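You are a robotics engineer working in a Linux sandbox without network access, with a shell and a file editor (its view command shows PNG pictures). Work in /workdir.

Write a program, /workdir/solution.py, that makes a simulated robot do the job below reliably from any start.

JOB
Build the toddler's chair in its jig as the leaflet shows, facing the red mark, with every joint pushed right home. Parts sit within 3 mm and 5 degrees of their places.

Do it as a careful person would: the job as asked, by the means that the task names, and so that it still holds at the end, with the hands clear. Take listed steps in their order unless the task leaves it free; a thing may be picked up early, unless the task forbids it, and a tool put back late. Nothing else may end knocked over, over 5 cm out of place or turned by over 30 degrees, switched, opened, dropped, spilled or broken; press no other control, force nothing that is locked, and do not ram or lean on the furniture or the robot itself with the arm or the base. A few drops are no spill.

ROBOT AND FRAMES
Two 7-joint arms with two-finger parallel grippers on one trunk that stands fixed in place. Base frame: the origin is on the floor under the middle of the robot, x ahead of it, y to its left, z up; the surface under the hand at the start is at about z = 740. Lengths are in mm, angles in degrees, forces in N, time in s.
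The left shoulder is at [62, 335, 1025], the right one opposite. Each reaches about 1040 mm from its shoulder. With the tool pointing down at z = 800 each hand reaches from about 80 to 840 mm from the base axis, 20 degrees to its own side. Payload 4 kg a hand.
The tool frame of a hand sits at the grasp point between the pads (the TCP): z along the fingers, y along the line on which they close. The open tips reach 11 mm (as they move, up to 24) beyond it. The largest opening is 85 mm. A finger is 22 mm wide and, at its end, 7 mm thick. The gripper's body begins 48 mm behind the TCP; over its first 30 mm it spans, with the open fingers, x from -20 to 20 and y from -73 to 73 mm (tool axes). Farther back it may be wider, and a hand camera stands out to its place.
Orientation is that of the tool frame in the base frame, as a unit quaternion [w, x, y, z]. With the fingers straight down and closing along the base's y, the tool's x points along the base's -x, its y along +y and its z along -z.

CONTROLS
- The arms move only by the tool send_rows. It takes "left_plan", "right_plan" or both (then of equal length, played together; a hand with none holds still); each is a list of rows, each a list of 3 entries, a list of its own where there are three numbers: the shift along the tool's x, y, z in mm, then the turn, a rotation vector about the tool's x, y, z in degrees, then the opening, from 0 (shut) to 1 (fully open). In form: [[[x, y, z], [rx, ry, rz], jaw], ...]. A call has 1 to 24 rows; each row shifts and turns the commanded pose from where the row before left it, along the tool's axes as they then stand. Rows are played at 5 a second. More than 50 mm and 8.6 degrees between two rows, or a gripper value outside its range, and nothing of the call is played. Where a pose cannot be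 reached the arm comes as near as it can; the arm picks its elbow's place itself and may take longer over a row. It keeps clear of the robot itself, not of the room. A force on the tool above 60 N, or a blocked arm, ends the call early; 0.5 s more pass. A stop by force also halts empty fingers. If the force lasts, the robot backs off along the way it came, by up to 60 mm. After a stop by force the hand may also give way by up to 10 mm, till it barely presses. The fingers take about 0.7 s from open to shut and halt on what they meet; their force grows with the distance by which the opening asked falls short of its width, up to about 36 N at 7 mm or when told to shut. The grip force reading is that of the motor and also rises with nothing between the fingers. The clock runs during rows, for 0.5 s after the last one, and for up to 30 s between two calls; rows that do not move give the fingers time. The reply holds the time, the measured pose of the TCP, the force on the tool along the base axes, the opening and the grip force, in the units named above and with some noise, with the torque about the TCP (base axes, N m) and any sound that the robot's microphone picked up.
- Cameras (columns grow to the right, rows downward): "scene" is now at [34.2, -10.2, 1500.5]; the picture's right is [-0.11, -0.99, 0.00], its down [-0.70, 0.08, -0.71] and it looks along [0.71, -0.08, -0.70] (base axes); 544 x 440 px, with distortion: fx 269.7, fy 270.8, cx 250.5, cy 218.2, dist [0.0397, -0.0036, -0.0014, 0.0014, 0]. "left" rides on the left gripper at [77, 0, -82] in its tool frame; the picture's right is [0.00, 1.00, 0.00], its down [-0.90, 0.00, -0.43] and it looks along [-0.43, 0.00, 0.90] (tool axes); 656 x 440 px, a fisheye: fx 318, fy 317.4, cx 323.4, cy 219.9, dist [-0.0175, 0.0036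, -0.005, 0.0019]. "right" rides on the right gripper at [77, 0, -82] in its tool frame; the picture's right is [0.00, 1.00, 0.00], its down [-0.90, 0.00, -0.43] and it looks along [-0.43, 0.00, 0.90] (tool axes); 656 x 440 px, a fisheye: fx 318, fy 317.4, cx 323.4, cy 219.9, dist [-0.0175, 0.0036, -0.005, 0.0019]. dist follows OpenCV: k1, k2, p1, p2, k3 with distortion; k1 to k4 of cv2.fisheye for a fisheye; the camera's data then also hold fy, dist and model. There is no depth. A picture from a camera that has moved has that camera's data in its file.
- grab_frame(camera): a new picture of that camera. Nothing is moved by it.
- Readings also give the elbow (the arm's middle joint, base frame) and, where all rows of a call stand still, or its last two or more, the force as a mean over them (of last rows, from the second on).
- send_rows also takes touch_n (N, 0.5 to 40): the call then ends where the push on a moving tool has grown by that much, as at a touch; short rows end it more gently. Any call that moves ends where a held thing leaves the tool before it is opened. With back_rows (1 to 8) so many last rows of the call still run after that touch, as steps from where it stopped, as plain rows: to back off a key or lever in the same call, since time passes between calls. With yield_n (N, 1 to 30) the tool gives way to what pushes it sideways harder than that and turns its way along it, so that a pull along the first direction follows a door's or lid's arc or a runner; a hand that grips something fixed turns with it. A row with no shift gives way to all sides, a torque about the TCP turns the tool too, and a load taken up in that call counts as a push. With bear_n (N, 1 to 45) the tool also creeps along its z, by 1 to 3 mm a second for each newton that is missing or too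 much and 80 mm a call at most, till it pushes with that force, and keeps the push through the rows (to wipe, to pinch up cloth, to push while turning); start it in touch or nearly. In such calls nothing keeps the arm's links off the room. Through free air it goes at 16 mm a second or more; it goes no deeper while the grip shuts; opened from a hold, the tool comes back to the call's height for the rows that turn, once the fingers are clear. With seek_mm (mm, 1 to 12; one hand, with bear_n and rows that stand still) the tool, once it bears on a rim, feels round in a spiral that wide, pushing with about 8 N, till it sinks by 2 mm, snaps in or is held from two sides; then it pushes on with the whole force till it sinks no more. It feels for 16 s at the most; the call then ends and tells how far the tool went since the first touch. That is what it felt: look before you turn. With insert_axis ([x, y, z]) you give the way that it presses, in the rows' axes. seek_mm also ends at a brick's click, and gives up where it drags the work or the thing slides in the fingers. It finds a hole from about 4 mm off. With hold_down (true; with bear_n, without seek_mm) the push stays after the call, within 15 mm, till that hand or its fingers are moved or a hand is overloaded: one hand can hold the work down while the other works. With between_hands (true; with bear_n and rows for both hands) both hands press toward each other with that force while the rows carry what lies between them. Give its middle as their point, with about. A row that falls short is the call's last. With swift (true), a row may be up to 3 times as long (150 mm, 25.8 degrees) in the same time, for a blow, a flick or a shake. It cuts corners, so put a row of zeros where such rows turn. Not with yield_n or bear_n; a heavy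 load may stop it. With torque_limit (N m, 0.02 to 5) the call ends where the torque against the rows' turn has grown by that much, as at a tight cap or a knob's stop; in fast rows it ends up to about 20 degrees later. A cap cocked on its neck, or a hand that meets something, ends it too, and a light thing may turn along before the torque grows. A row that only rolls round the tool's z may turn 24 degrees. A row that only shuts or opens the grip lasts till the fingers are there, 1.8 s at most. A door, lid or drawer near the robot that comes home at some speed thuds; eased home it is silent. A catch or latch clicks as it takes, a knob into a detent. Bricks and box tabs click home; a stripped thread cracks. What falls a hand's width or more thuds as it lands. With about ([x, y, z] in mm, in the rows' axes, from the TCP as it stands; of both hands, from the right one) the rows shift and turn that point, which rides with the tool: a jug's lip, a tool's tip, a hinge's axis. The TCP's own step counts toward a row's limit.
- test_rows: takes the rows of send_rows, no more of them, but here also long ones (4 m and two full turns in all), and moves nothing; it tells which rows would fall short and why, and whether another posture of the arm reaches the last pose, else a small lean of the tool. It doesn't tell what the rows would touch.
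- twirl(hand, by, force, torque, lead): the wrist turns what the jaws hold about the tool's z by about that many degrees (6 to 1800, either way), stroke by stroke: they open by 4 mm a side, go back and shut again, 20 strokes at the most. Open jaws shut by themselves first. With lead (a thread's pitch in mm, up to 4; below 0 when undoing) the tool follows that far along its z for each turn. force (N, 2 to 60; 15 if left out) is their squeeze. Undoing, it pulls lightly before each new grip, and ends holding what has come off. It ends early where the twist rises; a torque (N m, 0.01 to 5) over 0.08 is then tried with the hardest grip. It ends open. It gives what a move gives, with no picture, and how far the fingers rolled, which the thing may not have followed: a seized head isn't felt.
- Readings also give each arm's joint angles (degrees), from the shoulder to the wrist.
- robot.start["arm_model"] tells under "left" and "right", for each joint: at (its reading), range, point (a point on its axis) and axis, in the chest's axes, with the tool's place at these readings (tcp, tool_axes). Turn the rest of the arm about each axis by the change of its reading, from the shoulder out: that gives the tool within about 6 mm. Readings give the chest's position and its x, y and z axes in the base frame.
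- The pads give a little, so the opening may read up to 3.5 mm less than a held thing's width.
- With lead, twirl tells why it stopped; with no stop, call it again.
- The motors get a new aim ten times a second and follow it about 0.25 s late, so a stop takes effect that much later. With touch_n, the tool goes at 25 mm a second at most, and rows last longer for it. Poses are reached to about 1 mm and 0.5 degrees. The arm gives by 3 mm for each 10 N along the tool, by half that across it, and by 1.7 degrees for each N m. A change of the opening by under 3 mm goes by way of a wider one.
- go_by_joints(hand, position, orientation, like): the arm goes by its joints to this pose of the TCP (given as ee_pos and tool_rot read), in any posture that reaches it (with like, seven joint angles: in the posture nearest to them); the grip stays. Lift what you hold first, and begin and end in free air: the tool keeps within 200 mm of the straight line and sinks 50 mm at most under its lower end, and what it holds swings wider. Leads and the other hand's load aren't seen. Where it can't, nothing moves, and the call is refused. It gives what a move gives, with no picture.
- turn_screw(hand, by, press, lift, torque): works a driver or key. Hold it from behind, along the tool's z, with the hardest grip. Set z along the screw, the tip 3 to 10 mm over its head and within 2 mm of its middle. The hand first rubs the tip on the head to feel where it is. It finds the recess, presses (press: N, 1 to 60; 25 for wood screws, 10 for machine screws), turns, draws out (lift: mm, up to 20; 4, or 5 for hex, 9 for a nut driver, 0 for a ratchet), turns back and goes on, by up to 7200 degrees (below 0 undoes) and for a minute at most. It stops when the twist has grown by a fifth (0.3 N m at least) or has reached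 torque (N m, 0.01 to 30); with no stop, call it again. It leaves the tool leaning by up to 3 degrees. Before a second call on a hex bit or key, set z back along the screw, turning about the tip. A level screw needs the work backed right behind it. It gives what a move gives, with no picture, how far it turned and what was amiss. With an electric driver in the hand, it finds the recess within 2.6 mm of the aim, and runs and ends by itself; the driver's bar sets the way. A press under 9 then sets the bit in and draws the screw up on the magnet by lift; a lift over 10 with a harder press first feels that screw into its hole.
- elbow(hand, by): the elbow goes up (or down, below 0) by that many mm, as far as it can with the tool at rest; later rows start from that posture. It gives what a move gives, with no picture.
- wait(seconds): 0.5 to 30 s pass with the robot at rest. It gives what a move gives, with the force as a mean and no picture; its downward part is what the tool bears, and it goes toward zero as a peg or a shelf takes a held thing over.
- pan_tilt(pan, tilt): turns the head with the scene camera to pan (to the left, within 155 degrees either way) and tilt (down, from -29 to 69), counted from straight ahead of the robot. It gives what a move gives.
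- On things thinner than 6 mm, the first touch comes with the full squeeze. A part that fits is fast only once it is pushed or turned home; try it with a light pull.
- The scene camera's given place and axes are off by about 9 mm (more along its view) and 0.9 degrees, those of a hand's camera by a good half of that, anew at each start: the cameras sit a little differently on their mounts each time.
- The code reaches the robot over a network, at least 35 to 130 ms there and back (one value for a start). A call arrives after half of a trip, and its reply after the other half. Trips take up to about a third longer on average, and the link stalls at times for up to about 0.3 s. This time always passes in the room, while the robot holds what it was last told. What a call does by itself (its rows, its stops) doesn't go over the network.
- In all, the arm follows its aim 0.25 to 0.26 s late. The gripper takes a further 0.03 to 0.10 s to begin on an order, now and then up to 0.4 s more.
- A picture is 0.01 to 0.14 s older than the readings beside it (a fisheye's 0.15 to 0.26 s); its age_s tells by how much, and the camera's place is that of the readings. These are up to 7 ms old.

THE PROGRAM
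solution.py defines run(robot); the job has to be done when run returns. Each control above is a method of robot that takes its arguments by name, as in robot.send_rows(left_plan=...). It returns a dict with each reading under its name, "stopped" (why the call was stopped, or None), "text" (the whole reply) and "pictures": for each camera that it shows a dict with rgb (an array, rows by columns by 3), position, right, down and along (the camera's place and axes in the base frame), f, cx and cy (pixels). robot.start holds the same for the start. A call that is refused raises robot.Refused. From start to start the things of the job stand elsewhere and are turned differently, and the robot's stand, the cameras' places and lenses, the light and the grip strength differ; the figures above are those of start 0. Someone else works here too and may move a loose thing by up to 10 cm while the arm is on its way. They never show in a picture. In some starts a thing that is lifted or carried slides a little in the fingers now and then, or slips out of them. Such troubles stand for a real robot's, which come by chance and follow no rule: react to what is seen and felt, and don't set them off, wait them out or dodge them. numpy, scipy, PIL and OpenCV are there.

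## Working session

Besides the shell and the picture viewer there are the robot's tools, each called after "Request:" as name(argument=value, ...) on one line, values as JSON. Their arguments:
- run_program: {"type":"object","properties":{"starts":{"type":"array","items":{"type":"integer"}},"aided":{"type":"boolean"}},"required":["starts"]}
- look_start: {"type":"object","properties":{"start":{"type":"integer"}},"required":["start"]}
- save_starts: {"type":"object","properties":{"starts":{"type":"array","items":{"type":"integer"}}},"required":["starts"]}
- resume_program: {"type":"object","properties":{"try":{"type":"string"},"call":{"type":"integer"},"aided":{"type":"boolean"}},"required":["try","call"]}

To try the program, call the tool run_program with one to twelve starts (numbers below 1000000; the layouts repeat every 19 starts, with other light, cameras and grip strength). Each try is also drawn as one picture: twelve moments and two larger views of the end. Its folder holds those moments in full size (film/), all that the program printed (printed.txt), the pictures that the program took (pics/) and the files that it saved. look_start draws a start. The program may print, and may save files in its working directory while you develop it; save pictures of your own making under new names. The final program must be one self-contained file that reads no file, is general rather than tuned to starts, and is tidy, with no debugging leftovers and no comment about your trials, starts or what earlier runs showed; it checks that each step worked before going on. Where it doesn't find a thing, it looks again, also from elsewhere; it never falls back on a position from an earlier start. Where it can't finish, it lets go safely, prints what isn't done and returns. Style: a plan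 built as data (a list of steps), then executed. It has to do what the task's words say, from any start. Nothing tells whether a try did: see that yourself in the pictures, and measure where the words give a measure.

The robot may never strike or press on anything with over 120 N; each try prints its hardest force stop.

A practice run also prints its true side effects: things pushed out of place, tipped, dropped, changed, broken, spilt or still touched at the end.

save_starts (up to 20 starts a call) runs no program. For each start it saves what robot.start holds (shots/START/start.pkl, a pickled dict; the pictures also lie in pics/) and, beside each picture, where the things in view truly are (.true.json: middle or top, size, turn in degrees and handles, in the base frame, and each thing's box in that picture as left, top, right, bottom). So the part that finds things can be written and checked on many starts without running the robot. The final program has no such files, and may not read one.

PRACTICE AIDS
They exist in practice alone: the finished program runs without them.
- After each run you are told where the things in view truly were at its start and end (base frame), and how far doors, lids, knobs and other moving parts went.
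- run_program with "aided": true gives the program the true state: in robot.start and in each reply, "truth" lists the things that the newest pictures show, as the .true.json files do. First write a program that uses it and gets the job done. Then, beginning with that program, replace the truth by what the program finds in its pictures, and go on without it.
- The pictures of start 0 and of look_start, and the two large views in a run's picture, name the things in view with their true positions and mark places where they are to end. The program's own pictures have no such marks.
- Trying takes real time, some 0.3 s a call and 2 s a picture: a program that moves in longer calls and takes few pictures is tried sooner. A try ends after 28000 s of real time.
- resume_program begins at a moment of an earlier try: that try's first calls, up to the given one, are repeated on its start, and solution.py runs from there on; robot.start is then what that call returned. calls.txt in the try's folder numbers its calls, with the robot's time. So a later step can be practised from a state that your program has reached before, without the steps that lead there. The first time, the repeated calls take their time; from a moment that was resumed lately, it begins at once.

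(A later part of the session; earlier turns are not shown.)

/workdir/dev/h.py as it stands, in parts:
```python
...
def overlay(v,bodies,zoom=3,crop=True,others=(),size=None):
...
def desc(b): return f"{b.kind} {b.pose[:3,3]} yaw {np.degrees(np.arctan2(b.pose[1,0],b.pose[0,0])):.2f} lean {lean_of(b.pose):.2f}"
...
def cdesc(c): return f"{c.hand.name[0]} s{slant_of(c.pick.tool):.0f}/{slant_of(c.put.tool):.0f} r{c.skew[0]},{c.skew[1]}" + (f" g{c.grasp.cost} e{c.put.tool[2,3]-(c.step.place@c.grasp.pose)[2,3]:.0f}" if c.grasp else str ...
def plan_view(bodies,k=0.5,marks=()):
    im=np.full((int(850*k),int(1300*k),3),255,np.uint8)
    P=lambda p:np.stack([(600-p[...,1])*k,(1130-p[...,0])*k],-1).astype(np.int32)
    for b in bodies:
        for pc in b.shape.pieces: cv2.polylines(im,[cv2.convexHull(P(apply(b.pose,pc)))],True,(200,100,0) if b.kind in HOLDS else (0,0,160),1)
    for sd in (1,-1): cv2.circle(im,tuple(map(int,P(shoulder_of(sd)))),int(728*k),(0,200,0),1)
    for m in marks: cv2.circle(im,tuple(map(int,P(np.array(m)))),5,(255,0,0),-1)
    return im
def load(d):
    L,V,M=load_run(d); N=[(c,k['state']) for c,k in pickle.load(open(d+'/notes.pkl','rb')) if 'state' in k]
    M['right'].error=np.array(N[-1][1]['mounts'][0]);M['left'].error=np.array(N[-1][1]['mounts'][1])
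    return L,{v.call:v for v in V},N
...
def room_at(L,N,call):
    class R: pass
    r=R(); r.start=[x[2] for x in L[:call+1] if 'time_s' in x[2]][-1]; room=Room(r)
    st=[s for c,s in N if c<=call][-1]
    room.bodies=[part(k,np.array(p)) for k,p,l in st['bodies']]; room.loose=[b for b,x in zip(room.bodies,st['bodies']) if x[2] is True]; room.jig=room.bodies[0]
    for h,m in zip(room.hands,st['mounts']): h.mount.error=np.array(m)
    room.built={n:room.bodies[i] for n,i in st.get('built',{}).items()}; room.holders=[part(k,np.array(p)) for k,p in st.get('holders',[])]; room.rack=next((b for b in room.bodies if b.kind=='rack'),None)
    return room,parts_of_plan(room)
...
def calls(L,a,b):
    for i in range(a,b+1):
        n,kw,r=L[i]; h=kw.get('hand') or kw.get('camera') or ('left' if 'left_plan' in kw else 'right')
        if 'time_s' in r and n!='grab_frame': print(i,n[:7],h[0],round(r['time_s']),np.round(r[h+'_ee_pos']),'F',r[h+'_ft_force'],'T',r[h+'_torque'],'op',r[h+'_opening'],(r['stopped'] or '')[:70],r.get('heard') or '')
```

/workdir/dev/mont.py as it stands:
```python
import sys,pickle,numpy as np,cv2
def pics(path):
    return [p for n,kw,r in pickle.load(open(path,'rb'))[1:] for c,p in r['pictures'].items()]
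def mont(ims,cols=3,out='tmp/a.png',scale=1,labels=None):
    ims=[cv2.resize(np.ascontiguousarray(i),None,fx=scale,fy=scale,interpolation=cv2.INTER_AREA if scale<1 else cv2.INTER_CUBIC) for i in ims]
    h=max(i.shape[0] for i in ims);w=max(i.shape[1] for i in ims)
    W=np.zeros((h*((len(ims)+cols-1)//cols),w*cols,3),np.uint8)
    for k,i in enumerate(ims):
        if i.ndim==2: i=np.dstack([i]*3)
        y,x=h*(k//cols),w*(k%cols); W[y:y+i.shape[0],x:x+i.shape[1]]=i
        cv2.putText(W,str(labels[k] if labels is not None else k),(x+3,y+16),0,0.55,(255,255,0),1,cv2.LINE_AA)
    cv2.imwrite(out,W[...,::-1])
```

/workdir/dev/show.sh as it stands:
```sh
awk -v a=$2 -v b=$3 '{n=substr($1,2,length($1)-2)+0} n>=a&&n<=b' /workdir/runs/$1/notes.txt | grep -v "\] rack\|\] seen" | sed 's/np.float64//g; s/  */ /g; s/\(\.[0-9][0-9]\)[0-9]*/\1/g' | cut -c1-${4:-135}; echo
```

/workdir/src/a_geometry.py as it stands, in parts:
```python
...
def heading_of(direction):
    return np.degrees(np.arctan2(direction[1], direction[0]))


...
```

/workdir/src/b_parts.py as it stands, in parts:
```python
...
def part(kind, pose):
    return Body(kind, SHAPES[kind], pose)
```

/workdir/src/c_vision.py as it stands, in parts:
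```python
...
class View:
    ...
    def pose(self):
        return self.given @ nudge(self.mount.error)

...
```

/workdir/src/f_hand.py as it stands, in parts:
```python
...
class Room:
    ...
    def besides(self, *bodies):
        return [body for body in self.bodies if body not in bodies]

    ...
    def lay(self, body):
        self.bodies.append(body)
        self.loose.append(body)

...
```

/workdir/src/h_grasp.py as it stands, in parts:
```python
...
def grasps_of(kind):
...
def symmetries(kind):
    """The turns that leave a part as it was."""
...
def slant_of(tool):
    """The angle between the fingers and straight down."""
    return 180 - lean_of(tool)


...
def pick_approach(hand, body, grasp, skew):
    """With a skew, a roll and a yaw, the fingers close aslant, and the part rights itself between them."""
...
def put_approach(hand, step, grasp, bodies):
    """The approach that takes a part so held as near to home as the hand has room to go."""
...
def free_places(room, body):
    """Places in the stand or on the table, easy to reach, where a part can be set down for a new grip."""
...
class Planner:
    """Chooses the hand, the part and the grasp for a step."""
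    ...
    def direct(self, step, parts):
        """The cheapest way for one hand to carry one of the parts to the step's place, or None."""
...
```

```bash
cd /workdir; cat dev/h.py; cat dev/t34.py; cat dev/rec.py; cat dev/mk.py
```

```text
import glob,pickle,time,sys,os
for f in sorted(glob.glob('/workdir/src/[a-y]_*.py')): exec(compile(open(f).read(),f,'exec'))
exec(open('/workdir/dev/mont.py').read())
np.set_printoptions(precision=2,suppress=True,linewidth=160)
def tool_of(r,h):
    q=r[h+'_tool_rot'];T=shift(*r[h+'_ee_pos']);T[:3,:3]=Rotation.from_quat([*q[1:],q[0]]).as_matrix();return T
def load_views(path,mounts):
    V=[];last=None
    for n,kw,r in pickle.load(open(path,'rb')):
        if 'time_s' in r: last=r
        if n=='start': continue
        for c,p in r.get('pictures',{}).items():
            if c=='scene': continue
            v=View(p,mounts[c],tool_of(last,c),last[c+'_opening']); v.hand=c; v.reading=last; v.truth=r.get('truth'); V.append(v)
    return V
def overlay(v,bodies,zoom=3,crop=True,others=(),size=None):
    im=cv2.resize(v.rgb,None,fx=zoom,fy=zoom,interpolation=cv2.INTER_CUBIC);A=[]
    for b in bodies:
        o=Outline(v,b,[x for x in [*bodies,*others] if x is not b])
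        if not len(o.points): continue
        px,_=o.drawn(b.pose);px=(px+.5)*zoom-.5;A.append(px)
        for p,c in zip(px,o.contour): cv2.circle(im,(int(round(p[0])),int(round(p[1]))),1 if zoom>1.5 else 0,(0,255,255) if c else (255,0,255),-1)
    if crop and A:
        A=np.vstack(A);lo=np.maximum(A.min(0)-8*zoom,0).astype(int);hi=(A.max(0)+8*zoom).astype(int);im=im[lo[1]:hi[1],lo[0]:hi[0]]
        if im.shape[0]>im.shape[1]: im=np.rot90(im)
    if size:
        k=min(size[0]/im.shape[1],size[1]/im.shape[0]); im=cv2.resize(np.ascontiguousarray(im),None,fx=k,fy=k,interpolation=cv2.INTER_AREA)
    return im
def B(kind,x,y,z,yaw): return Body(kind,SHAPES[kind],shift(x,y,z)@turn(z=yaw))
def desc(b): return f"{b.kind} {b.pose[:3,3]} yaw {np.degrees(np.arctan2(b.pose[1,0],b.pose[0,0])):.2f} lean {lean_of(b.pose):.2f}"
def dimfit(make,d0,pose,views,others=(),spread=(3,3,0,0,0,2),its=4):
    """fits dimensions by moving the sampled edge points with the nearest corners"""
    from scipy.optimize import minimize
    d=np.array(d0,float);b=Body('x',Shape(make(*d)),pose)
    def sc(d,b):
        bb=Body('x',Shape(make(*d)),b.pose);bb=fit(bb,views,spread,others,reaches=(2,2));return agreement(bb,views,others)[0],bb
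    best,b=sc(d,b)
    for st in (1,0.5,0.25)[:its]:
        for i in range(len(d)):
            for sg in (1,-1):
                moved=False
                while True:
                    e=d.copy();e[i]+=sg*st;s,bb=sc(e,b)
                    if s>best: best,b,d,moved=s,bb,e,True
                    else: break
                if moved: break
    print('dims',d,'score',round(best,3),desc(b));return b
import json
NAMES={'slotted leg':'leg','plain rail':'plain rail','pinned rail':'pinned rail','seat board':'board','square peg':'peg','grooved post':'post'}
def truth_bodies(things): return [B(NAMES[t['name']],*t['centre'][:2],t['foot_top_z'][0],t['yaw']) for t in things]
def start_truth(s):
    seen={}
    for f in glob.glob(f'/workdir/shots/{s}/pics/*.true.json'):
        for t in json.load(open(f))['things']: seen[(t['name'],tuple(t['centre']))]=t
    return truth_bodies(seen.values())
def start_views(s):
    st=pickle.load(open(f'/workdir/shots/{s}/start.pkl','rb'))
    return [View(st['pictures'][h],Mount(),tool_of(st,h),85) for h in ('left','right')]
def load_run(d,mounts=None):
    """log, views (each with .call) of a recorded try"""
    mounts=mounts or {'left':Mount(),'right':Mount()}
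    L=pickle.load(open(d+'/log.pkl','rb'));files={c:sorted(glob.glob(f'{d}/pics/*_{c}.png'),key=lambda f:int(os.path.basename(f).split('_')[0])) for c in ('left','right','scene')}
    V=[]
    for i,(n,kw,r) in enumerate(L):
        if 'time_s' in r: last=r
        for c,p in r.get('pictures',{}).items():
            f=files[c].pop(0)
            if c=='scene': continue
            p=dict(p,rgb=cv2.imread(f)[...,::-1].copy())
            v=View(p,mounts[c],tool_of(last,c),min(85,max(0,last[c+'_opening']))); v.hand=c; v.reading=last; v.truth=r.get('truth'); v.call=i; v.tool=tool_of(last,c); V.append(v)
    return L,V,mounts
def load_cal(s):
    cal=pickle.load(open('/workdir/tmp/cal.pkl','rb'))
    d=[d for d in cal if d.endswith(f'start{s}')][0]
    L,V,M=load_run('/workdir/'+d)
    for h in M: M[h].error=cal[d][1][h]
    return L,V,Body('jig',SHAPES['jig'],cal[d][0])
DEBUG=False
def fake_room(s):
    class R: pass
    r=R(); r.start=pickle.load(open(f'/workdir/shots/{s}/start.pkl','rb')); room=Room(r)
    room.bodies=[part(k,p) for k,p in pickle.load(open(f'/workdir/tmp/kit{s}.pkl','rb'))]
    room.jig=jig=room.bodies[0]; T=start_truth(s)
    if s in (6,14): room.bodies=[b for b in room.bodies if b.kind!='leaflet']+[part('leaflet',jig.pose@shift(280,200))]
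    for b in room.bodies:
        if b.kind=='post': b.pose=min(T,key=lambda x:norm(x.middle-b.middle)).pose
    room.loose=[b for b in room.bodies if b.kind in HOLDS]
    return room,parts_of_plan(room)
def cdesc(c): return f"{c.hand.name[0]} s{slant_of(c.pick.tool):.0f}/{slant_of(c.put.tool):.0f} r{c.skew[0]},{c.skew[1]}" + (f" g{c.grasp.cost} e{c.put.tool[2,3]-(c.step.place@c.grasp.pose)[2,3]:.0f}" if c.grasp else str((c.put.tool-c.pick.tool)[:3,3]))
def plan_view(bodies,k=0.5,marks=()):
    im=np.full((int(850*k),int(1300*k),3),255,np.uint8)
    P=lambda p:np.stack([(600-p[...,1])*k,(1130-p[...,0])*k],-1).astype(np.int32)
    for b in bodies:
        for pc in b.shape.pieces: cv2.polylines(im,[cv2.convexHull(P(apply(b.pose,pc)))],True,(200,100,0) if b.kind in HOLDS else (0,0,160),1)
    for sd in (1,-1): cv2.circle(im,tuple(map(int,P(shoulder_of(sd)))),int(728*k),(0,200,0),1)
    for m in marks: cv2.circle(im,tuple(map(int,P(np.array(m)))),5,(255,0,0),-1)
    return im
def load(d):
    L,V,M=load_run(d); N=[(c,k['state']) for c,k in pickle.load(open(d+'/notes.pkl','rb')) if 'state' in k]
    M['right'].error=np.array(N[-1][1]['mounts'][0]);M['left'].error=np.array(N[-1][1]['mounts'][1])
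    return L,{v.call:v for v in V},N
NAMES.update({'ladder slat':'slat','arched top rail':'top rail'})
def room_at(L,N,call):
    class R: pass
    r=R(); r.start=[x[2] for x in L[:call+1] if 'time_s' in x[2]][-1]; room=Room(r)
    st=[s for c,s in N if c<=call][-1]
    room.bodies=[part(k,np.array(p)) for k,p,l in st['bodies']]; room.loose=[b for b,x in zip(room.bodies,st['bodies']) if x[2] is True]; room.jig=room.bodies[0]
    for h,m in zip(room.hands,st['mounts']): h.mount.error=np.array(m)
    room.built={n:room.bodies[i] for n,i in st.get('built',{}).items()}; room.holders=[part(k,np.array(p)) for k,p in st.get('holders',[])]; room.rack=next((b for b in room.bodies if b.kind=='rack'),None)
    return room,parts_of_plan(room)
def note(*a,**k): print(*a)
def off(a, b): return np.r_[a[:3, 3] - b[:3, 3], b[:3,:3] @ turn_of(inverse(b) @ a)]
exec(open('/workdir/dev/relief.py').read())
def drop_case(n,kinds=None):
    global STATES
    if 'STATES' not in globals(): STATES=pickle.load(open('/workdir/tmp/states.pkl','rb'))
    g=np.random.default_rng(n); s=n%19; k=g.choice([i for i,st in enumerate(PLAN) if not kinds or st.kind in kinds])
    room,steps=fake_room(s); bs,i,H=STATES[s][k]
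    room.bodies=[part(a,p) for a,p,l in bs]; room.loose=[b for b,x in zip(room.bodies,bs) if x[2]]; room.jig=room.bodies[0]; room.holders=[part(*h) for h in H]
    room.built=dict(enumerate(b for b in room.besides(*room.loose) if b.kind in HOLDS))
    b=room.bodies[i]; st=steps[k]; room.remove(b); R=Relief(room.bodies,2000)
    while True:
        share=0 if g.random()<0.5 else g.random()
        xy=(b.middle+share*(part(st.kind,st.place).middle-b.middle))[:2]+g.normal(0,70 if b.kind in SQUARE else 35,2)
        yaw=g.uniform(0,360) if b.kind in SQUARE else np.degrees(np.arctan2(b.pose[1,0],b.pose[0,0]))+g.normal(0,20)
        roll=0 if b.kind=='board' or 'rail' in b.kind and g.random()<0.4 else g.choice([90,-90])
        att=turn(z=yaw)@turn(x=roll)@turn(z=90*g.integers(4)*(b.kind in SQUARE))
        c=resting(b.kind,att,TABLE_Z); c.pose=shift(*xy)@c.pose; d=R.rest(c)
        tilt=norm(turn_of(inverse(c.pose)@d.pose))
        if tilt<(30 if b.kind!='peg' else 22) and xy[0]>room.jig.middle[0]-170 and d.middle[2]<935: break
    room.lay(d); return room,st,d,tilt
def notes_of(d,key): return {c:k[key] for c,k in pickle.load(open(d+'/notes.pkl','rb')) if key in k}
def calls(L,a,b):
    for i in range(a,b+1):
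        n,kw,r=L[i]; h=kw.get('hand') or kw.get('camera') or ('left' if 'left_plan' in kw else 'right')
        if 'time_s' in r and n!='grab_frame': print(i,n[:7],h[0],round(r['time_s']),np.round(r[h+'_ee_pos']),'F',r[h+'_ft_force'],'T',r[h+'_torque'],'op',r[h+'_opening'],(r['stopped'] or '')[:70],r.get('heard') or '')
exec(open('dev/h.py').read())
for d,c,name in (('029_start44',949,'top rail'),('029_start42',1095,'highest slat'),('028_start36',382,'front rail')):
    L,V,N=load('runs/'+d); room,steps=room_at(L,N,c); st=[s for s in steps if s.name==name][0]
    for k,p in [s for cc,s in N if cc<=c][-1]['lost']: room.lay(part(k,np.array(p)))
    if '36' in d: room.remove([b for b in room.loose if b.kind=='top rail'][0])
    for i in range(4):
        t=time.time(); k=Planner(room).carry(st,[b for b in room.loose if b.kind==st.kind])
        print(d,c,k and (k.body.kind,k.step.name,k.step.place[:3,3]-k.body.pose[:3,3],k.pick.tool[:3,3]-k.body.middle,k.hand.name,round(slant_of(k.pick.tool))),round(time.time()-t))
        if not k or k.step.name==name: break
        k.body.pose=k.step.place


import pickle, time, traceback
_run = run
class _Rec:
    def __init__(s, robot):
        s._r=robot; s.start=robot.start; s.Refused=robot.Refused; s.log=[('start',{},s.lean(robot.start))]; s.t=0; s.by=collections.Counter()
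    def lean(s,r):
        r=dict(r); r['pictures']={c:{k:v for k,v in p.items() if k!='rgb'} for c,p in r.get('pictures',{}).items()}; return r
    def __getattr__(s,n):
        def f(**kw):
            t=time.time(); r=getattr(s._r,n)(**kw); s.t+=time.time()-t; s.by[n]+=time.time()-t; s.log.append((n,kw,s.lean(r))); return r
        return f
NOTES=[]; LOG=open('notes.txt','w')
def note(*a, **k):
    if a:
        print(f'[{len(REC.log)-1}]', *a, file=LOG, flush=True)
        if a[0].startswith('TROUBLE'): print(f'[{len(REC.log)-1}]', *a)
    if k: NOTES.append((len(REC.log)-1,k))
def run(robot):
    global REC
    np.set_printoptions(precision=1,suppress=True,linewidth=160)
    REC=_Rec(robot); t=time.time()
    try: _run(REC)
    except Exception: print(traceback.format_exc(limit=-3)); print(traceback.format_exc(),file=LOG,flush=True)
    finally:
        pickle.dump(REC.log,open('log.pkl','wb')); pickle.dump(NOTES,open('notes.pkl','wb'))
        print('real',round(time.time()-t),{k:round(v) for k,v in REC.by.items()},'cpu',round(time.process_time()),'MB',__import__('resource').getrusage(0).ru_maxrss//1000,file=LOG,flush=True)

def off(a, b):
    return np.r_[a[:3, 3] - b[:3, 3], b[:3,:3] @ turn_of(inverse(b) @ a)]
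def truth_off(body):
    T = [r['truth'] for n, kw, r in REC.log if r.get('truth')]
    T = [t for t in (T[-1] if T else []) if body.kind.split()[0] in t['name']]
    if not T: return ''
    t = min(T, key=lambda t: norm(t['centre'] - body.middle))
    return f"true {t['centre'] - body.middle} tilt {t['tilt']}"
def cdesc(c): return f"{c.hand.name[0]} s{slant_of(c.pick.tool):.0f}/{slant_of(c.put.tool):.0f} r{c.skew[0]},{c.skew[1]}" + (f" g{c.grasp.cost} e{c.put.tool[2,3]-(c.step.place@c.grasp.pose)[2,3]:.0f}" if c.grasp else str((c.put.tool-c.pick.tool)[:3,3]))
def state_of(room):
    return dict(bodies=[(b.kind, b.pose.tolist(), b in room.loose) for b in room.bodies], mounts=[h.mount.error.tolist() for h in room.hands], built={n: room.bodies.index(b) for n, b in room.built.items()}, lost=[(b.kind, b.pose.tolist()) for b in room.lost], holders=[(b.kind, b.pose.tolist()) for b in room.holders], rack_home=room.rack and room.rack_home.tolist())
def start(room):
    if not RESUME: return survey(room)
    room.bodies = [part(k, np.array(p)) for k, p, l in RESUME['bodies']]
    room.loose = [b for b, x in zip(room.bodies, RESUME['bodies']) if x[2]]
    room.jig = room.bodies[0]
    room.built = {n: room.bodies[i] for n, i in RESUME['built'].items()} if 'built' in RESUME else dict(zip([s.name for s in PLAN], [b for b in room.besides(*room.loose) if b.kind in HOLDS]))
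    room.lost, room.holders = ([part(k, np.array(p)) for k, p in RESUME.get(key, [])] for key in ('lost', 'holders'))
    room.rack = next(b for b in room.bodies if b.kind == 'rack'); room.rack_home = np.array(RESUME.get('rack_home', room.rack.pose))
    for h, m in zip(room.hands, RESUME['mounts']): h.mount.error = np.array(m)

_swing = Hand.swing
_rng = np.random.default_rng()
def _torture(self, stance):
    if self.load and _rng.random() < TORTURE * min(1, norm(stance.tool[:3, 3] - self.tool[:3, 3]) / 400):
        mid = self.joints + _rng.random() * (stance.joints - self.joints)
        tool = arm_at(self.side, mid)[0]
        if tool[0, 3] > self.room.jig.middle[0] - 60 - 60 * (self.load.kind not in SQUARE):
            with contextlib.suppress(Refused): _swing(self, Stance(tool, mid))
            fallen, self.load = self.held, None
            self.grip(min(85, self.opening + 7)); self.grip(0)
            note('let fall', fallen.kind, fallen.middle)
            raise Slipped(fallen)
    _swing(self, stance)
Hand.swing = _torture
"""mk.py [run_dir step_name_or_index] builds a dev solution.py"""
import sys,glob,pickle
s=''.join(open(f).read() for f in sorted(glob.glob('/workdir/src/[a-y]_*.py')))
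res=None
if len(sys.argv)>1:
    N=[(c,k['state']) for c,k in pickle.load(open(sys.argv[1]+'/notes.pkl','rb')) if 'state' in k]
    c,res=[x for x in N if x[0]<=int(sys.argv[2])][-1]; print('state of call',c)
open('/workdir/solution.py','w').write(s+open('/workdir/dev/rec.py').read()+f'\nTORTURE={__import__("os").environ.get("TORTURE",0)}\nRESUME={res!r}\n')
```

```bash
cd /workdir; export OMP_NUM_THREADS=1; cat > dev/t40.py <<'E'
exec(open('dev/h.py').read())
L,V,N=load('runs/031_start46'); room,steps=room_at(L,N,262); st=[s for s in steps if s.name=='front rail'][0]
print(room.jig.pose[:3,3], heading_of(room.jig.pose[:3,0]))
parts=[b for b in room.loose if b.kind==st.kind]; print([desc(b) for b in parts])
# which z grasps can be put
alike = [replace(st, place=st.place @ symmetry) for symmetry in symmetries(st.kind)]
n=0
for g in grasps_of('plain rail'):
    if g.width==34:
        for h in room.hands:
            if slant_of(st.place@g.pose)<95:
                p=put_approach(h,st,g,room.besides(parts[0]))
                if p: n+=1; print(h.name,(st.place@g.pose)[:3,2],(st.place@g.pose)[:3,0],g.pose[:3,3],round(p.cost,1))
print(n)
t=time.time(); P=Planner(room,True); k=P.direct(st,parts) ; print(k and cdesc(k),time.time()-t)
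E
python dev/t40.py | tail -40; sh dev/show.sh 028_start36 370 470 160
```

```text
[529.59   5.17 739.46] 0.006416227162110257
['plain rail [ 499.59 -301.83  749.  ] yaw 180.00 lean 90.00']
left [-0.5  -0.87  0.  ] [-0.87  0.5   0.  ] [ 25.35 -14.64  17.  ] 11.7
1
None 6.074474096298218
[382] FOUND plain rail [788.2 283.7 759.3] [-9.9 -5.6 1.5] lean 150 [0.74, 585.83] true [-0.2 -0.7 -0.3] tilt 30
[382] == shove [788.2 283.7 759.3] l s15/15 r0,0 g0.0 e768
[389] slid [ 7.8 44.3 0. ] [ 1.6 2.4 -0.1 -0.2 0.1 0.1] [-0.6 0.2 0.1]
[390] == search plain rail [796. 328. 759.3]
[403] FOUND plain rail [790.8 323.4 759.4] [-5.2 -4.5 0.1] lean 149 [0.67, 518.89] true [-0.8 -0.4 -0.4] tilt 30
[403] TROUBLE front rail: no hand can bring a plain rail to its place 
```

```bash
cd /workdir; sh dev/show.sh 031_start51 120 330 170; sh dev/show.sh 031_start47 455 700 170
```

```text
[121] placed [ 0.1 0. 0.1 0. -0. 0.2] [0.69, 0.76] true [0.3 0. 0.6] tilt 0
[121] == front right leg [ 749.5 -420.9 805. ] r s0/0 r0,0 g2 e0
[133] let fall leg [ 705.3 -417.9 946.7]
[133] TROUBLE front right leg: the leg slipped out of the fingers 
[133] == search leg [ 705.3 -417.9 805.1]
[144] FOUND leg [ 816.2 -414.4 759. ] [110.9 3.5 -46.1] lean 90 [0.74, 361.93] true [-0.2 -0.6 -0. ] tilt 90
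[144] == drag [ 816.2 -414.4 759. ] r s55/55 r0,0[-98.5 -17.4 0. ]
[148] DOUBT leg 90 0
[152] DOUBT leg 270 1
[153] DOUBT leg 90 0
[156] DOUBT leg 270 1
[156] TROUBLE front right leg: the parts do not lie as they were last seen 
[156] == drag [ 817.3 -414.4 759. ] r s55/55 r0,0[-98.5 -17.4 0. ]
[169] DOUBT leg 90 1
[169] DOUBT leg 270 0
[173] DOUBT leg 90 1
[187] == search leg [ 718.6 -432.3 759. ]
[199] FOUND leg [ 751.9 -418.2 759. ] [33.4 14.1 -0. ] lean 90 [0.76, 381.85] true [ 0.1 0.2 -0. ] tilt 90
[199] == aside [ 751.9 -418.2 759. ] r s30/30 r0,0 g7 e0
[207] DOUBT leg 90 1
[207] DOUBT leg 270 0
[211] DOUBT leg 90 1
[211] DOUBT leg 270 0
[211] TROUBLE front right leg: the parts do not lie as they were last seen 
[211] == aside [ 751.6 -418. 759. ] r s30/60 r0,0 g4 e0
[215] DOUBT leg 90 0
[219] DOUBT leg 270 1
[220] DOUBT leg 90 0
[223] DOUBT leg 270 1
[239] held 37.9 [ 0.3 -0.1 -2.5 -0. -0.1 0. ] [0.47, 0.47, 0.47, 0.47] true [0.3 0.3 1.3] tilt 179
[239] held 37.9 [ 0.3 -0.1 -2.5 -0. -0.1 0. ] [0.47, 0.47, 0.47, 0.47] true [0.3 0.3 1.3] tilt 179
[245] in True [ 0.3 0. -1.5 -0.2 0. -0.1] 0.0 (0, 0)
[251] placed [ 0.2 0.9 129.9 127.1 -127.4 0.1] [0.46, 0.49] true [0.3 1. 0. ] tilt 180
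[255] placed [ 0.1 1. 129.9 -0.2 -180. 0.1] [0.49, 0.53] true [0.3 1. 0. ] tilt 180
[255] placed [ 0.1 1. 129.9 -0.2 -180. 0.1] [0.49, 0.53] true [0.3 1. 0. ] tilt 180
[255] TROUBLE front right leg: the leg does not sit right 
[255] TROUBLE front right leg: no hand can bring a leg to its place 
[255] == search leg [ 489.8 -354.1 804.9]
[264] FOUND leg [ 489.7 -354. 805. ] [-0.1 0.2 0.1] lean 180 [0.76, 272.73] true [ 0.3 -0. 0. ] tilt 180
[264] TROUBLE front right leg: no hand can bring a leg to its place 
[264] == search leg [ 489.7 -354. 805. ]
[273] FOUND leg [ 489.8 -354. 805. ] [ 0.1 -0. 0. ] lean 180 [0.76, 272.92] true [ 0.2 -0. 0. ] tilt 180
[273] TROUBLE front right leg: no hand can bring a leg to its place 
[273] == search leg [ 489.8 -354. 805. ]
[282] FOUND leg [ 489.9 -354.3 805. ] [ 0.1 -0.3 0. ] lean 180 [0.78, 272.57] true [ 0.1 0.3 -0. ] tilt 180
[282] TROUBLE front right leg: no hand can bring a leg to its place 

[458] held 28.0 [-0.3 -0.2 0.9 -0. 0. -0. ] [0.43, 0.38, 0.47, 0.47] true [-0.6 -0.9 -0.4] tilt 1
[462] held 28.0 [ 0.5 -0.1 0.5 -0.1 -0.3 -0. ] [0.58, 0.59, 0.6, 0.6, 0.61] true [-0.8 -0.8 -0.9] tilt 1
[468] in True [ 0.9 -0.5 0.8 0.2 -0.1 -0. ] 0.0 (0, 0)
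[474] placed [ 4.4 -5.7 -1.5 -1.8 -1.2 0. ] [0.48, 0.55] true [ 0.1 -0.6 -0. ] tilt 0
[478] placed [-0.4 -0. -0.1 0. 0. -0.1] [0.56, 0.6] true [ 0.1 -0.6 -0. ] tilt 0
[478] == right post [ 684.1 -455.8 844.5] r s0/0 r0,0 g0 e0
[489] let fall post [ 693.5 -338.1 956.3]
[489] TROUBLE right post: the post slipped out of the fingers 
[489] == search post [ 693.5 -338.1 883.3]
[544] TROUBLE right post: a post is nowhere to be seen 
[544] == search post [ 693.5 -338.1 883.3]
[596] TROUBLE right post: a post is nowhere to be seen 
[596] == search post [ 693.5 -338.1 883.3]
[650] TROUBLE right post: a post is nowhere to be seen 
[650] == search post [ 693.5 -338.1 883.3]
[665] FOUND post [ 731.7 -522.2 760.2] [ 38.2 -184.1 -123.1] lean 83 [0.6, 536.28] true [-5.7 28.2 0.8] tilt 95
[665] == aside [ 731.7 -522.2 760.2] r s38/45 r0,0 g6 e0
[677] let fall post [ 700.6 -495.2 863.1]
[677] TROUBLE right post: the post slipped out of the fingers 
[677] == search post [ 700.6 -495.2 803.1]
```

```bash
cd /workdir; cat src/b_parts.py src/e_reach.py
```

```text
# ---------------------------------------------------------------------------- the kit

TABLE_Z = 740.0
PLATE, SOCKET = 18.0, 14.0
HALF_PITCH = 95.0
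PIN_AT = HALF_PITCH / 3
LEG_HEIGHT, RAIL_HEIGHT, BOARD_HEIGHT, PEG_HEIGHT, SLAT_HEIGHT = 130.0, 34.0, 16.0, 54.0, 38.7
STAND_HEIGHT = 52.0
TENON, GROOVE_FOOT, POST_SHOULDER, POST_HEIGHT = 46.0, 64.0, 181.0, 197.0
RAIL_FOOT, SEAT = LEG_HEIGHT - RAIL_HEIGHT, LEG_HEIGHT + BOARD_HEIGHT


def pin(low, high, foot=0.0):
    """A square pin with a tapered top, and a tapered foot of the given length."""
    return np.vstack([box(6, 6, (low + foot, high - 4)), box(4, 4, (low, high))])


def frame(outer, inner, z):
    """The four sides of a square ring."""
    return (both_ends(box((inner, outer), outer, z))
            + [box(inner, (inner, outer), z), box(inner, (-outer, -inner), z)])


def leg_pieces():
    """Dovetail slots open toward +x and +y round a square mortise."""
    floor = LEG_HEIGHT - RAIL_HEIGHT
    outlines = [[(-19, -19), (19, -19), (19, -7), (-19, -7)],
                [(9.4, -7), (19, -7), (19, -4.7)],
                [(9.4, 7), (19, 4.7), (19, 19), (9.4, 19)],
                [(6.7, -7), (9.4, -7), (9.4, 9.4), (6.7, 9.4)],
                [(7, 7), (19, 7), (19, 19), (7, 19)]]
    outlines += [[(y, x) for x, y in outline] for outline in outlines[:4]]
    return [box(19, 19, (0, floor))] + [prism(outline, floor, LEG_HEIGHT) for outline in outlines]


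def rail_pieces():
    tail = np.vstack([prism([(75.6, -3.9), (75.6, 3.9), (85, -6.2), (85, 6.2)], 4, RAIL_HEIGHT - 4),
                      prism([(75.6, -2), (75.6, 2), (83, -3.8), (83, 3.8)], 0, RAIL_HEIGHT)])
    return [box(75.6, 9, (0, RAIL_HEIGHT))] + both_ends(tail)


def board_pieces():
    z = (0, BOARD_HEIGHT)
    hole = (HALF_PITCH - 7, HALF_PITCH + 7)
    return ([box(120, (7, 28), z), box(120, (-28, -7), z), box(hole[0], 8, z)]
            + both_ends(box((hole[1], 120), 8, z)))


def post_pieces():
    """The groove opens toward +x."""
    z = (TENON, POST_SHOULDER)
    return [pin(0, TENON + 5, foot=3), pin(POST_SHOULDER, POST_HEIGHT),
            box((-14, 6), 14, z), box(14, (4.6, 14), z), box(14, (-14, -4.6), z),
            box(14, 14, (TENON, GROOVE_FOOT))]


def slat_pieces():
    low, high = SLAT_HEIGHT / 2 - 12, SLAT_HEIGHT / 2 + 12
    end = plank([(51, low), (72, 0), (85.5, 0), (88, 2.5), (88, SLAT_HEIGHT - 2.5),
                 (85.5, SLAT_HEIGHT), (72, SLAT_HEIGHT), (51, high)], 4)
    return [box(51, 4, (low, high))] + both_ends(end)


def top_rail_pieces():
    crown = [(0, 52), (29, 50.5), (54, 47), (86.5, 32), (86.5, 0)]
    end = [(86.5, 0), (119.5, 0), (119.5, 26.5), (117.9, 30.4), (114, 32), (86.5, 32)]
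    return [plank(crown + [(-x, z) for x, z in crown], 12)] + both_ends(plank(end, 12))


def rack_pieces():
    """Two walls with three slots each, on a base."""
    teeth = [box((71, 87), y, (8, 24)) for y in ((-62, -48.5), (-39.5, -4.5), (4.5, 39.5), (48.5, 62))]
    return [box(87, 62, (0, 8))] + [piece for tooth in teeth for piece in both_ends(tooth)]


def jig_pieces():
    """The red mark lies toward -x."""
    socket = frame(31.6, 19.6, (PLATE, PLATE + SOCKET))
    corners = box(HALF_PITCH, HALF_PITCH, 0)[::2]
    return [box(134.6, 134.6, (0, PLATE))] + [side + corner for corner in corners for side in socket]


SHAPES = {
    "leg": Shape(leg_pieces()),
    "plain rail": Shape(rail_pieces()),
    "pinned rail": Shape(rail_pieces() + both_ends(pin(RAIL_HEIGHT, 50) + [PIN_AT, 0, 0])),
    "board": Shape(board_pieces()),
    "peg": Shape([pin(0, PEG_HEIGHT, foot=3)], 1.5, rounding=2.5),
    "post": Shape(post_pieces()),
    "slat": Shape(slat_pieces()),
    "top rail": Shape(top_rail_pieces(), rounding=1.5),
    "jig": Shape(jig_pieces(), 5, rounding=0),
    "stand": Shape([box(122, 27.5, (0, STAND_HEIGHT))], 5),
    "rack": Shape(rack_pieces(), 4),
    "leaflet": Shape([apply(shift(z=1.4) @ turn(y=25), box((0, 2), 210, (0, 297)))], 6),
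    "wall": Shape([box(1000, (-200, 0), (0, 2000))], 500),
}

SQUARE = ("leg", "post", "peg")

# The kit as it is laid out: each kind, its number, and the height of its foot over the table.
KIT = [("stand", 1, 0), ("post", 2, 6), ("leg", 4, 0), ("slat", 3, 8), ("pinned rail", 2, 0),
       ("plain rail", 2, 0), ("top rail", 1, 0), ("board", 4, 0), ("peg", 2, 26), ("leaflet", 1, 0)]

# The heights over its foot at which an upright thing's outline shows best from above.
OUTLINE_LEVELS = {"stand": [52], "post": [181, 140], "leg": [130], "slat": [30], "pinned rail": [34],
                  "plain rail": [34], "top rail": [32], "board": [16], "peg": [52], "leaflet": [4]}

# The middle lines of the mouths of a slot and of a groove, and whether they always look dark.
MOUTHS = {"leg": [((19.3, 0, 102), (19.3, 0, 126), True), ((11, 0, 130.3), (17, 0, 130.3), False)],
          "post": [((14.3, 0, 72), (14.3, 0, 172), True)]}


def part(kind, pose):
    return Body(kind, SHAPES[kind], pose)


# ---------------------------------------------------------------------------- reach and room

SIDE = {"left": 1, "right": -1}
UPPER_ARM, FOREARM, WRIST_TO_TCP = 420.8, 314.3, 309.5
JOINT_LIMITS = np.array([165, 120, 165, 140, 168, 113, 166])
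TRUNK_RADIUS = 175.0
DOWN = turn(y=180)


def shoulder_of(side):
    return np.array([60.0, 330.0 * side, 1024.8])


def joints_for(side, tool, swivel=0.0):
    """Joint angles for a tool pose with the elbow swung out by swivel; None if out of range."""
    wrist = tool[:3, 3] - WRIST_TO_TCP * tool[:3, 2] - shoulder_of(side)
    span = norm(wrist)
    if not 280 < span < UPPER_ARM + FOREARM - 4:
        return None
    ahead = wrist / span
    above = unit(UP - ahead * ahead[2])
    outward = side * unit(np.array([-ahead[1], ahead[0], 0.0]))
    along = (UPPER_ARM ** 2 + span ** 2 - FOREARM ** 2) / (2 * span)
    swung = above * np.cos(np.radians(swivel)) + outward * np.sin(np.radians(swivel))
    elbow = ahead * along + swung * np.sqrt(UPPER_ARM ** 2 - along ** 2)
    angles, axes = [], np.eye(3)
    for link in (elbow, wrist - elbow, tool[:3, 2]):
        x, y, z = link @ axes
        bend = -1 if not angles and x < 0 else 1
        angles += [np.degrees(np.arctan2(bend * y, bend * x)), bend * np.degrees(np.arctan2(np.hypot(x, y), z))]
        axes = axes @ (turn(z=angles[-2]) @ turn(y=angles[-1]))[:3, :3]
    x, y, _ = -tool[:3, 0] @ axes
    joints = np.array(angles + [np.degrees(np.arctan2(y, x))]) * [-side, 1, side, 1, side, 1, side]
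    return joints if (abs(joints) < JOINT_LIMITS).all() and joints[5] > 14 else None


def arm_at(side, joints):
    """The tool pose and points along the arm's links at these joint angles."""
    q = joints * np.array([-side, 1, side, 1, side, 1, side])
    pose, points = shift(*shoulder_of(side)), []
    for i, (length, bare) in enumerate(((UPPER_ARM, 1), (FOREARM, 1), (WRIST_TO_TCP, 0.4))):
        pose = pose @ turn(z=q[2 * i]) @ turn(y=q[2 * i + 1])
        points.append(apply(pose, np.outer(np.linspace(0, bare * length, 8), UP)))
        pose = pose @ shift(z=length)
    return pose @ turn(z=q[6] + 180), np.vstack(points)


@functools.cache
def hand_shape(opening):
    """Fingers, housing and cameras in the tool frame."""
    ring = [(41 * np.cos(a), 41 * np.sin(a)) for a in np.radians(np.arange(22.5, 360, 45))]
    housing = [prism(ring, -210, -95), box((-58, -30), 18, (-126, -80)),
               box((62, 96), 18, (-120, -80)), box((30, 70), 8, (-128, -100)),
               box((35, 78), 47, (-178, -126))]
    return Shape(finger_pieces(opening) + housing, 8)


@functools.cache
def probes_of(shape):
    return np.vstack([shape.corners, shape.edge_points, shape.skin[::2]])


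@functools.lru_cache(256)
def bounds_of(shape, pose_bytes):
    corners = apply(np.frombuffer(pose_bytes).reshape(4, 4), shape.corners)
    return corners.min(0), corners.max(0)


def gap_to(points, bodies, most=40.0):
    """The least distance from the points to the bodies, up to most."""
    columns = np.ascontiguousarray(points.T)
    low, high = columns.min(1), columns.max(1)
    bounds = np.reshape([bounds_of(body.shape, body.pose.tobytes()) for body in bodies], (-1, 2, 3))
    apart = np.maximum(bounds[:, 0] - high, low - bounds[:, 1]).max(1)
    for body, bound in zip(bodies, apart):
        if bound < max(most, 0):
            shape, back = body.shape, inverse(body.pose)
            local = back[:3, :3] @ columns + back[:3, 3:]
            near = np.maximum(shape.low[:, None] - local, local - shape.high[:, None]).max(0) < most
            if near.any():
                most = min(most, float(shape.distance(local[:, near].T).min()))
    return most


def looking_at(target, distance, heading, slant):
    """The tool pose whose camera looks at target toward heading, slant off the vertical."""
    return shift(*target) @ turn(z=heading) @ turn(y=-slant) @ DOWN @ shift(z=-distance) @ inverse(CAMERA)
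```

```bash
cd /workdir; export OMP_NUM_THREADS=1; cat > dev/t41.py <<'E'
exec(open('dev/h.py').read())
L,V,N=load('runs/031_start51'); room,steps=room_at(L,N,264); st=[s for s in steps if s.name=='front right leg'][0]
for k,p in [s for cc,s in N if cc<=264][-1]['lost']: room.lay(part(k,np.array(p)))
print(room.jig.pose[:3,3], heading_of(room.jig.pose[:3,0]))
parts=[b for b in room.loose if b.kind==st.kind]; print([desc(b) for b in parts]); b=parts[0]
n=collections.Counter()
for g in grasps_of('leg'):
    for h in room.hands:
        if slant_of(b.pose@g.pose)<80 and pick_approach(h,b,g,(0,0)): n[h.name,round(slant_of(b.pose@g.pose)),tuple(np.round((b.pose@g.pose)[:2,2],1))]+=1
print(n)
for s in free_places(room,b): print(part('leg',s.place).middle, s.place[:3,2])
mont([plan_view(room.bodies,0.7,[b.middle])])
E
python dev/t41.py | tail -40 | sed 's/np.float64//g'; cat dev/mont.py
```

```text
[579.69 104.97 739.42] -0.01850725400122685
['leg [ 489.71 -353.96  870.  ] yaw -90.71 lean 180.00']
Counter({('right', 53, ((-0.0), (-0.8))): 10, ('left', 53, ((-0.0), (-0.8))): 10, ('right', 38, ((-0.0), (-0.6))): 10, ('left', 38, ((-0.0), (-0.6))): 10, ('right', 45, ((-0.0), (-0.7))): 9, ('left', 45, ((-0.0), (-0.7))): 9, ('right', 0, ((-0.0), (-0.0))): 8, ('right', 60, ((-0.0), (-0.9))): 7, ('left', 60, ((-0.0), (-0.9))): 7, ('right', 38, ((-0.6), (0.0))): 6, ('right', 68, ((-0.0), (-0.9))): 6, ('left', 68, ((-0.0), (-0.9))): 6, ('right', 8, ((-0.1), (0.0))): 4, ('right', 15, ((-0.3), (0.0))): 4, ('right', 23, ((-0.4), (0.0))): 4, ('right', 30, ((-0.5), (0.0))): 4, ('right', 30, ((0.5), (-0.0))): 4, ('right', 15, ((0.3), (-0.0))): 4, ('right', 7, ((0.1), (-0.0))): 4, ('right', 75, ((-0.0), (-1.0))): 4, ('left', 75, ((-0.0), (-1.0))): 4, ('right', 8, ((-0.0), (-0.1))): 4, ('right',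 15, ((-0.0), (-0.3))): 4, ('right', 23, ((-0.0), (-0.4))): 4, ('left', 23, ((-0.0), (-0.4))): 4, ('right', 30, ((-0.0), (-0.5))): 4, ('left', 30, ((-0.0), (-0.5))): 4, ('right', 7, ((0.0), (0.1))): 4, ('right', 22, ((0.4), (-0.0))): 2})
[ 489.69 -355.03  805.  ] [0. 0. 1.]
[499.69 274.97 805.  ] [0. 0. 1.]
[ 489.69 -355.03  805.  ] [0. 0. 1.]
[499.69 274.97 805.  ] [0. 0. 1.]
[ 489.69 -355.03  805.  ] [0. 0. 1.]
[499.69 274.97 805.  ] [0. 0. 1.]
[ 489.69 -355.03  805.  ] [0. 0. 1.]
[499.69 274.97 805.  ] [0. 0. 1.]
[ 489.69 -355.03  805.  ] [0. 0. 1.]
[479.69 284.97 805.  ] [0. 0. 1.]
[ 489.69 -355.03  805.  ] [0. 0. 1.]
[479.69 284.97 805.  ] [0. 0. 1.]
[ 489.69 -355.03  805.  ] [0. 0. 1.]
[479.69 284.97 805.  ] [0. 0. 1.]
[ 489.69 -355.03  805.  ] [0. 0. 1.]
[479.69 284.97 805.  ] [0. 0. 1.]
[ 499.69 -385.03  759.  ] [-0. -1.  0.]
[ 739.69 -125.03  759.  ] [-0. -1.  0.]
[ 499.69 -435.03  759.  ] [-1.  0.  0.]
[499.69 274.97 759.  ] [-1.  0.  0.]
[ 499.69 -435.03  759.  ] [ 1. -0.  0.]
[499.69 274.97 759.  ] [ 1. -0.  0.]
[ 499.69 -385.03  759.  ] [0. 1. 0.]
[ 739.69 -125.03  759.  ] [0. 1. 0.]
[ 509.69 -315.03  759.  ] [-0.71 -0.71  0.  ]
[749.69 -95.03 759.  ] [-0.71 -0.71  0.  ]
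[ 489.69 -385.03  759.  ] [ 0.71 -0.71  0.  ]
[769.69 584.97 759.  ] [ 0.71 -0.71  0.  ]
[ 509.69 -315.03  759.  ] [0.71 0.71 0.  ]
[749.69 -95.03 759.  ] [0.71 0.71 0.  ]
[ 489.69 -385.03  759.  ] [-0.71  0.71  0.  ]
[769.69 584.97 759.  ] [-0.71  0.71  0.  ]
import sys,pickle,numpy as np,cv2
def pics(path):
    return [p for n,kw,r in pickle.load(open(path,'rb'))[1:] for c,p in r['pictures'].items()]
def mont(ims,cols=3,out='tmp/a.png',scale=1,labels=None):
    ims=[cv2.resize(np.ascontiguousarray(i),None,fx=scale,fy=scale,interpolation=cv2.INTER_AREA if scale<1 else cv2.INTER_CUBIC) for i in ims]
    h=max(i.shape[0] for i in ims);w=max(i.shape[1] for i in ims)
    W=np.zeros((h*((len(ims)+cols-1)//cols),w*cols,3),np.uint8)
    for k,i in enumerate(ims):
        if i.ndim==2: i=np.dstack([i]*3)
        y,x=h*(k//cols),w*(k%cols); W[y:y+i.shape[0],x:x+i.shape[1]]=i
        cv2.putText(W,str(labels[k] if labels is not None else k),(x+3,y+16),0,0.55,(255,255,0),1,cv2.LINE_AA)
    cv2.imwrite(out,W[...,::-1])
```

```bash
cd /workdir; export OMP_NUM_THREADS=1; cat > dev/t42.py <<'E'
exec(open('dev/h.py').read())
L,V,N=load('runs/031_start47'); room,steps=room_at(L,N,489)
calls(L,478,492)
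cs=[c for c in V if 478<c<505]; print(cs)
mont([overlay(V[c],[b for b in room.bodies if b.kind in('stand','post')],1,False) for c in cs[:6]],3,labels=cs)
E
python dev/t42.py | sed 's/np.float64//g'; tail -30 runs/031_start47/printed.txt | cut -c1-300
```

```text
479 go_by_j r 990 [ 684. -456. 1017.] F [-0.1, -0.2, 0.1] T [0.01, 0.01, 0.0] op 85.1  
480 wait r 992 [ 684. -456. 1018.] F [0.7, 0.0, 0.2] T [0.0, -0.05, 0.01] op 85.1  
482 send_ro r 994 [ 684. -456. 1018.] F [0.1, 1.0, -0.4] T [-0.03, -0.01, -0.01] op 42.5  
483 go_by_j r 995 [ 684. -456.  977.] F [0.4, -0.6, 0.2] T [0.0, 0.02, 0.02] op 42.1  
484 send_ro r 998 [ 682. -456.  911.] F [-0.1, 0.0, 0.4] T [0.0, 0.0, -0.01] op 42.1  
485 send_ro r 1000 [ 682. -456.  912.] F [-0.1, 0.1, 0.0] T [0.02, 0.0, -0.03] op 27.8  
486 send_ro r 1003 [ 683. -456.  970.] F [-0.3, 0.2, 0.0] T [-0.02, -0.03, 0.03] op 27.8  
487 go_by_j r 1004 [ 692. -338. 1024.] F [0.1, -1.1, -3.6] T [-0.16, 0.01, 0.09] op 27.8  
488 send_ro r 1005 [ 692. -338. 1023.] F [0.3, 0.1, 0.3] T [0.03, -0.03, 0.01] op 34.4  
489 send_ro r 1007 [ 692. -338. 1023.] F [-0.3, 0.6, -0.4] T [-0.03, -0.03, 0.0] op 0.0  
490 go_by_j r 1011 [ 300. -330. 1102.] F [0.1, 0.0, -0.2] T [-0.02, -0.01, 0.0] op 0.0  
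491 send_ro r 1013 [ 300. -330. 1102.] F [-0.1, -0.4, -0.3] T [0.02, 0.05, 0.0] op 85.2  
492 go_by_j r 1018 [ 478. -338. 1056.] F [0.6, 0.2, -1.1] T [0.02, 0.0, -0.02] op 85.2  
[481, 494, 497, 500, 503]
[398] TROUBLE right peg: the peg slipped out of the fingers 
[489] TROUBLE right post: the post slipped out of the fingers 
[544] TROUBLE right post: a post is nowhere to be seen 
[596] TROUBLE right post: a post is nowhere to be seen 
[650] TROUBLE right post: a post is nowhere to be seen 
[677] TROUBLE right post: the post slipped out of the fingers 
[728] TROUBLE right post: a post is nowhere to be seen 
[776] TROUBLE right post: a post is nowhere to be seen 
Not done: right post, lowest slat, middle slat, highest slat, top rail, putting the rack back, looking the chair over.
```

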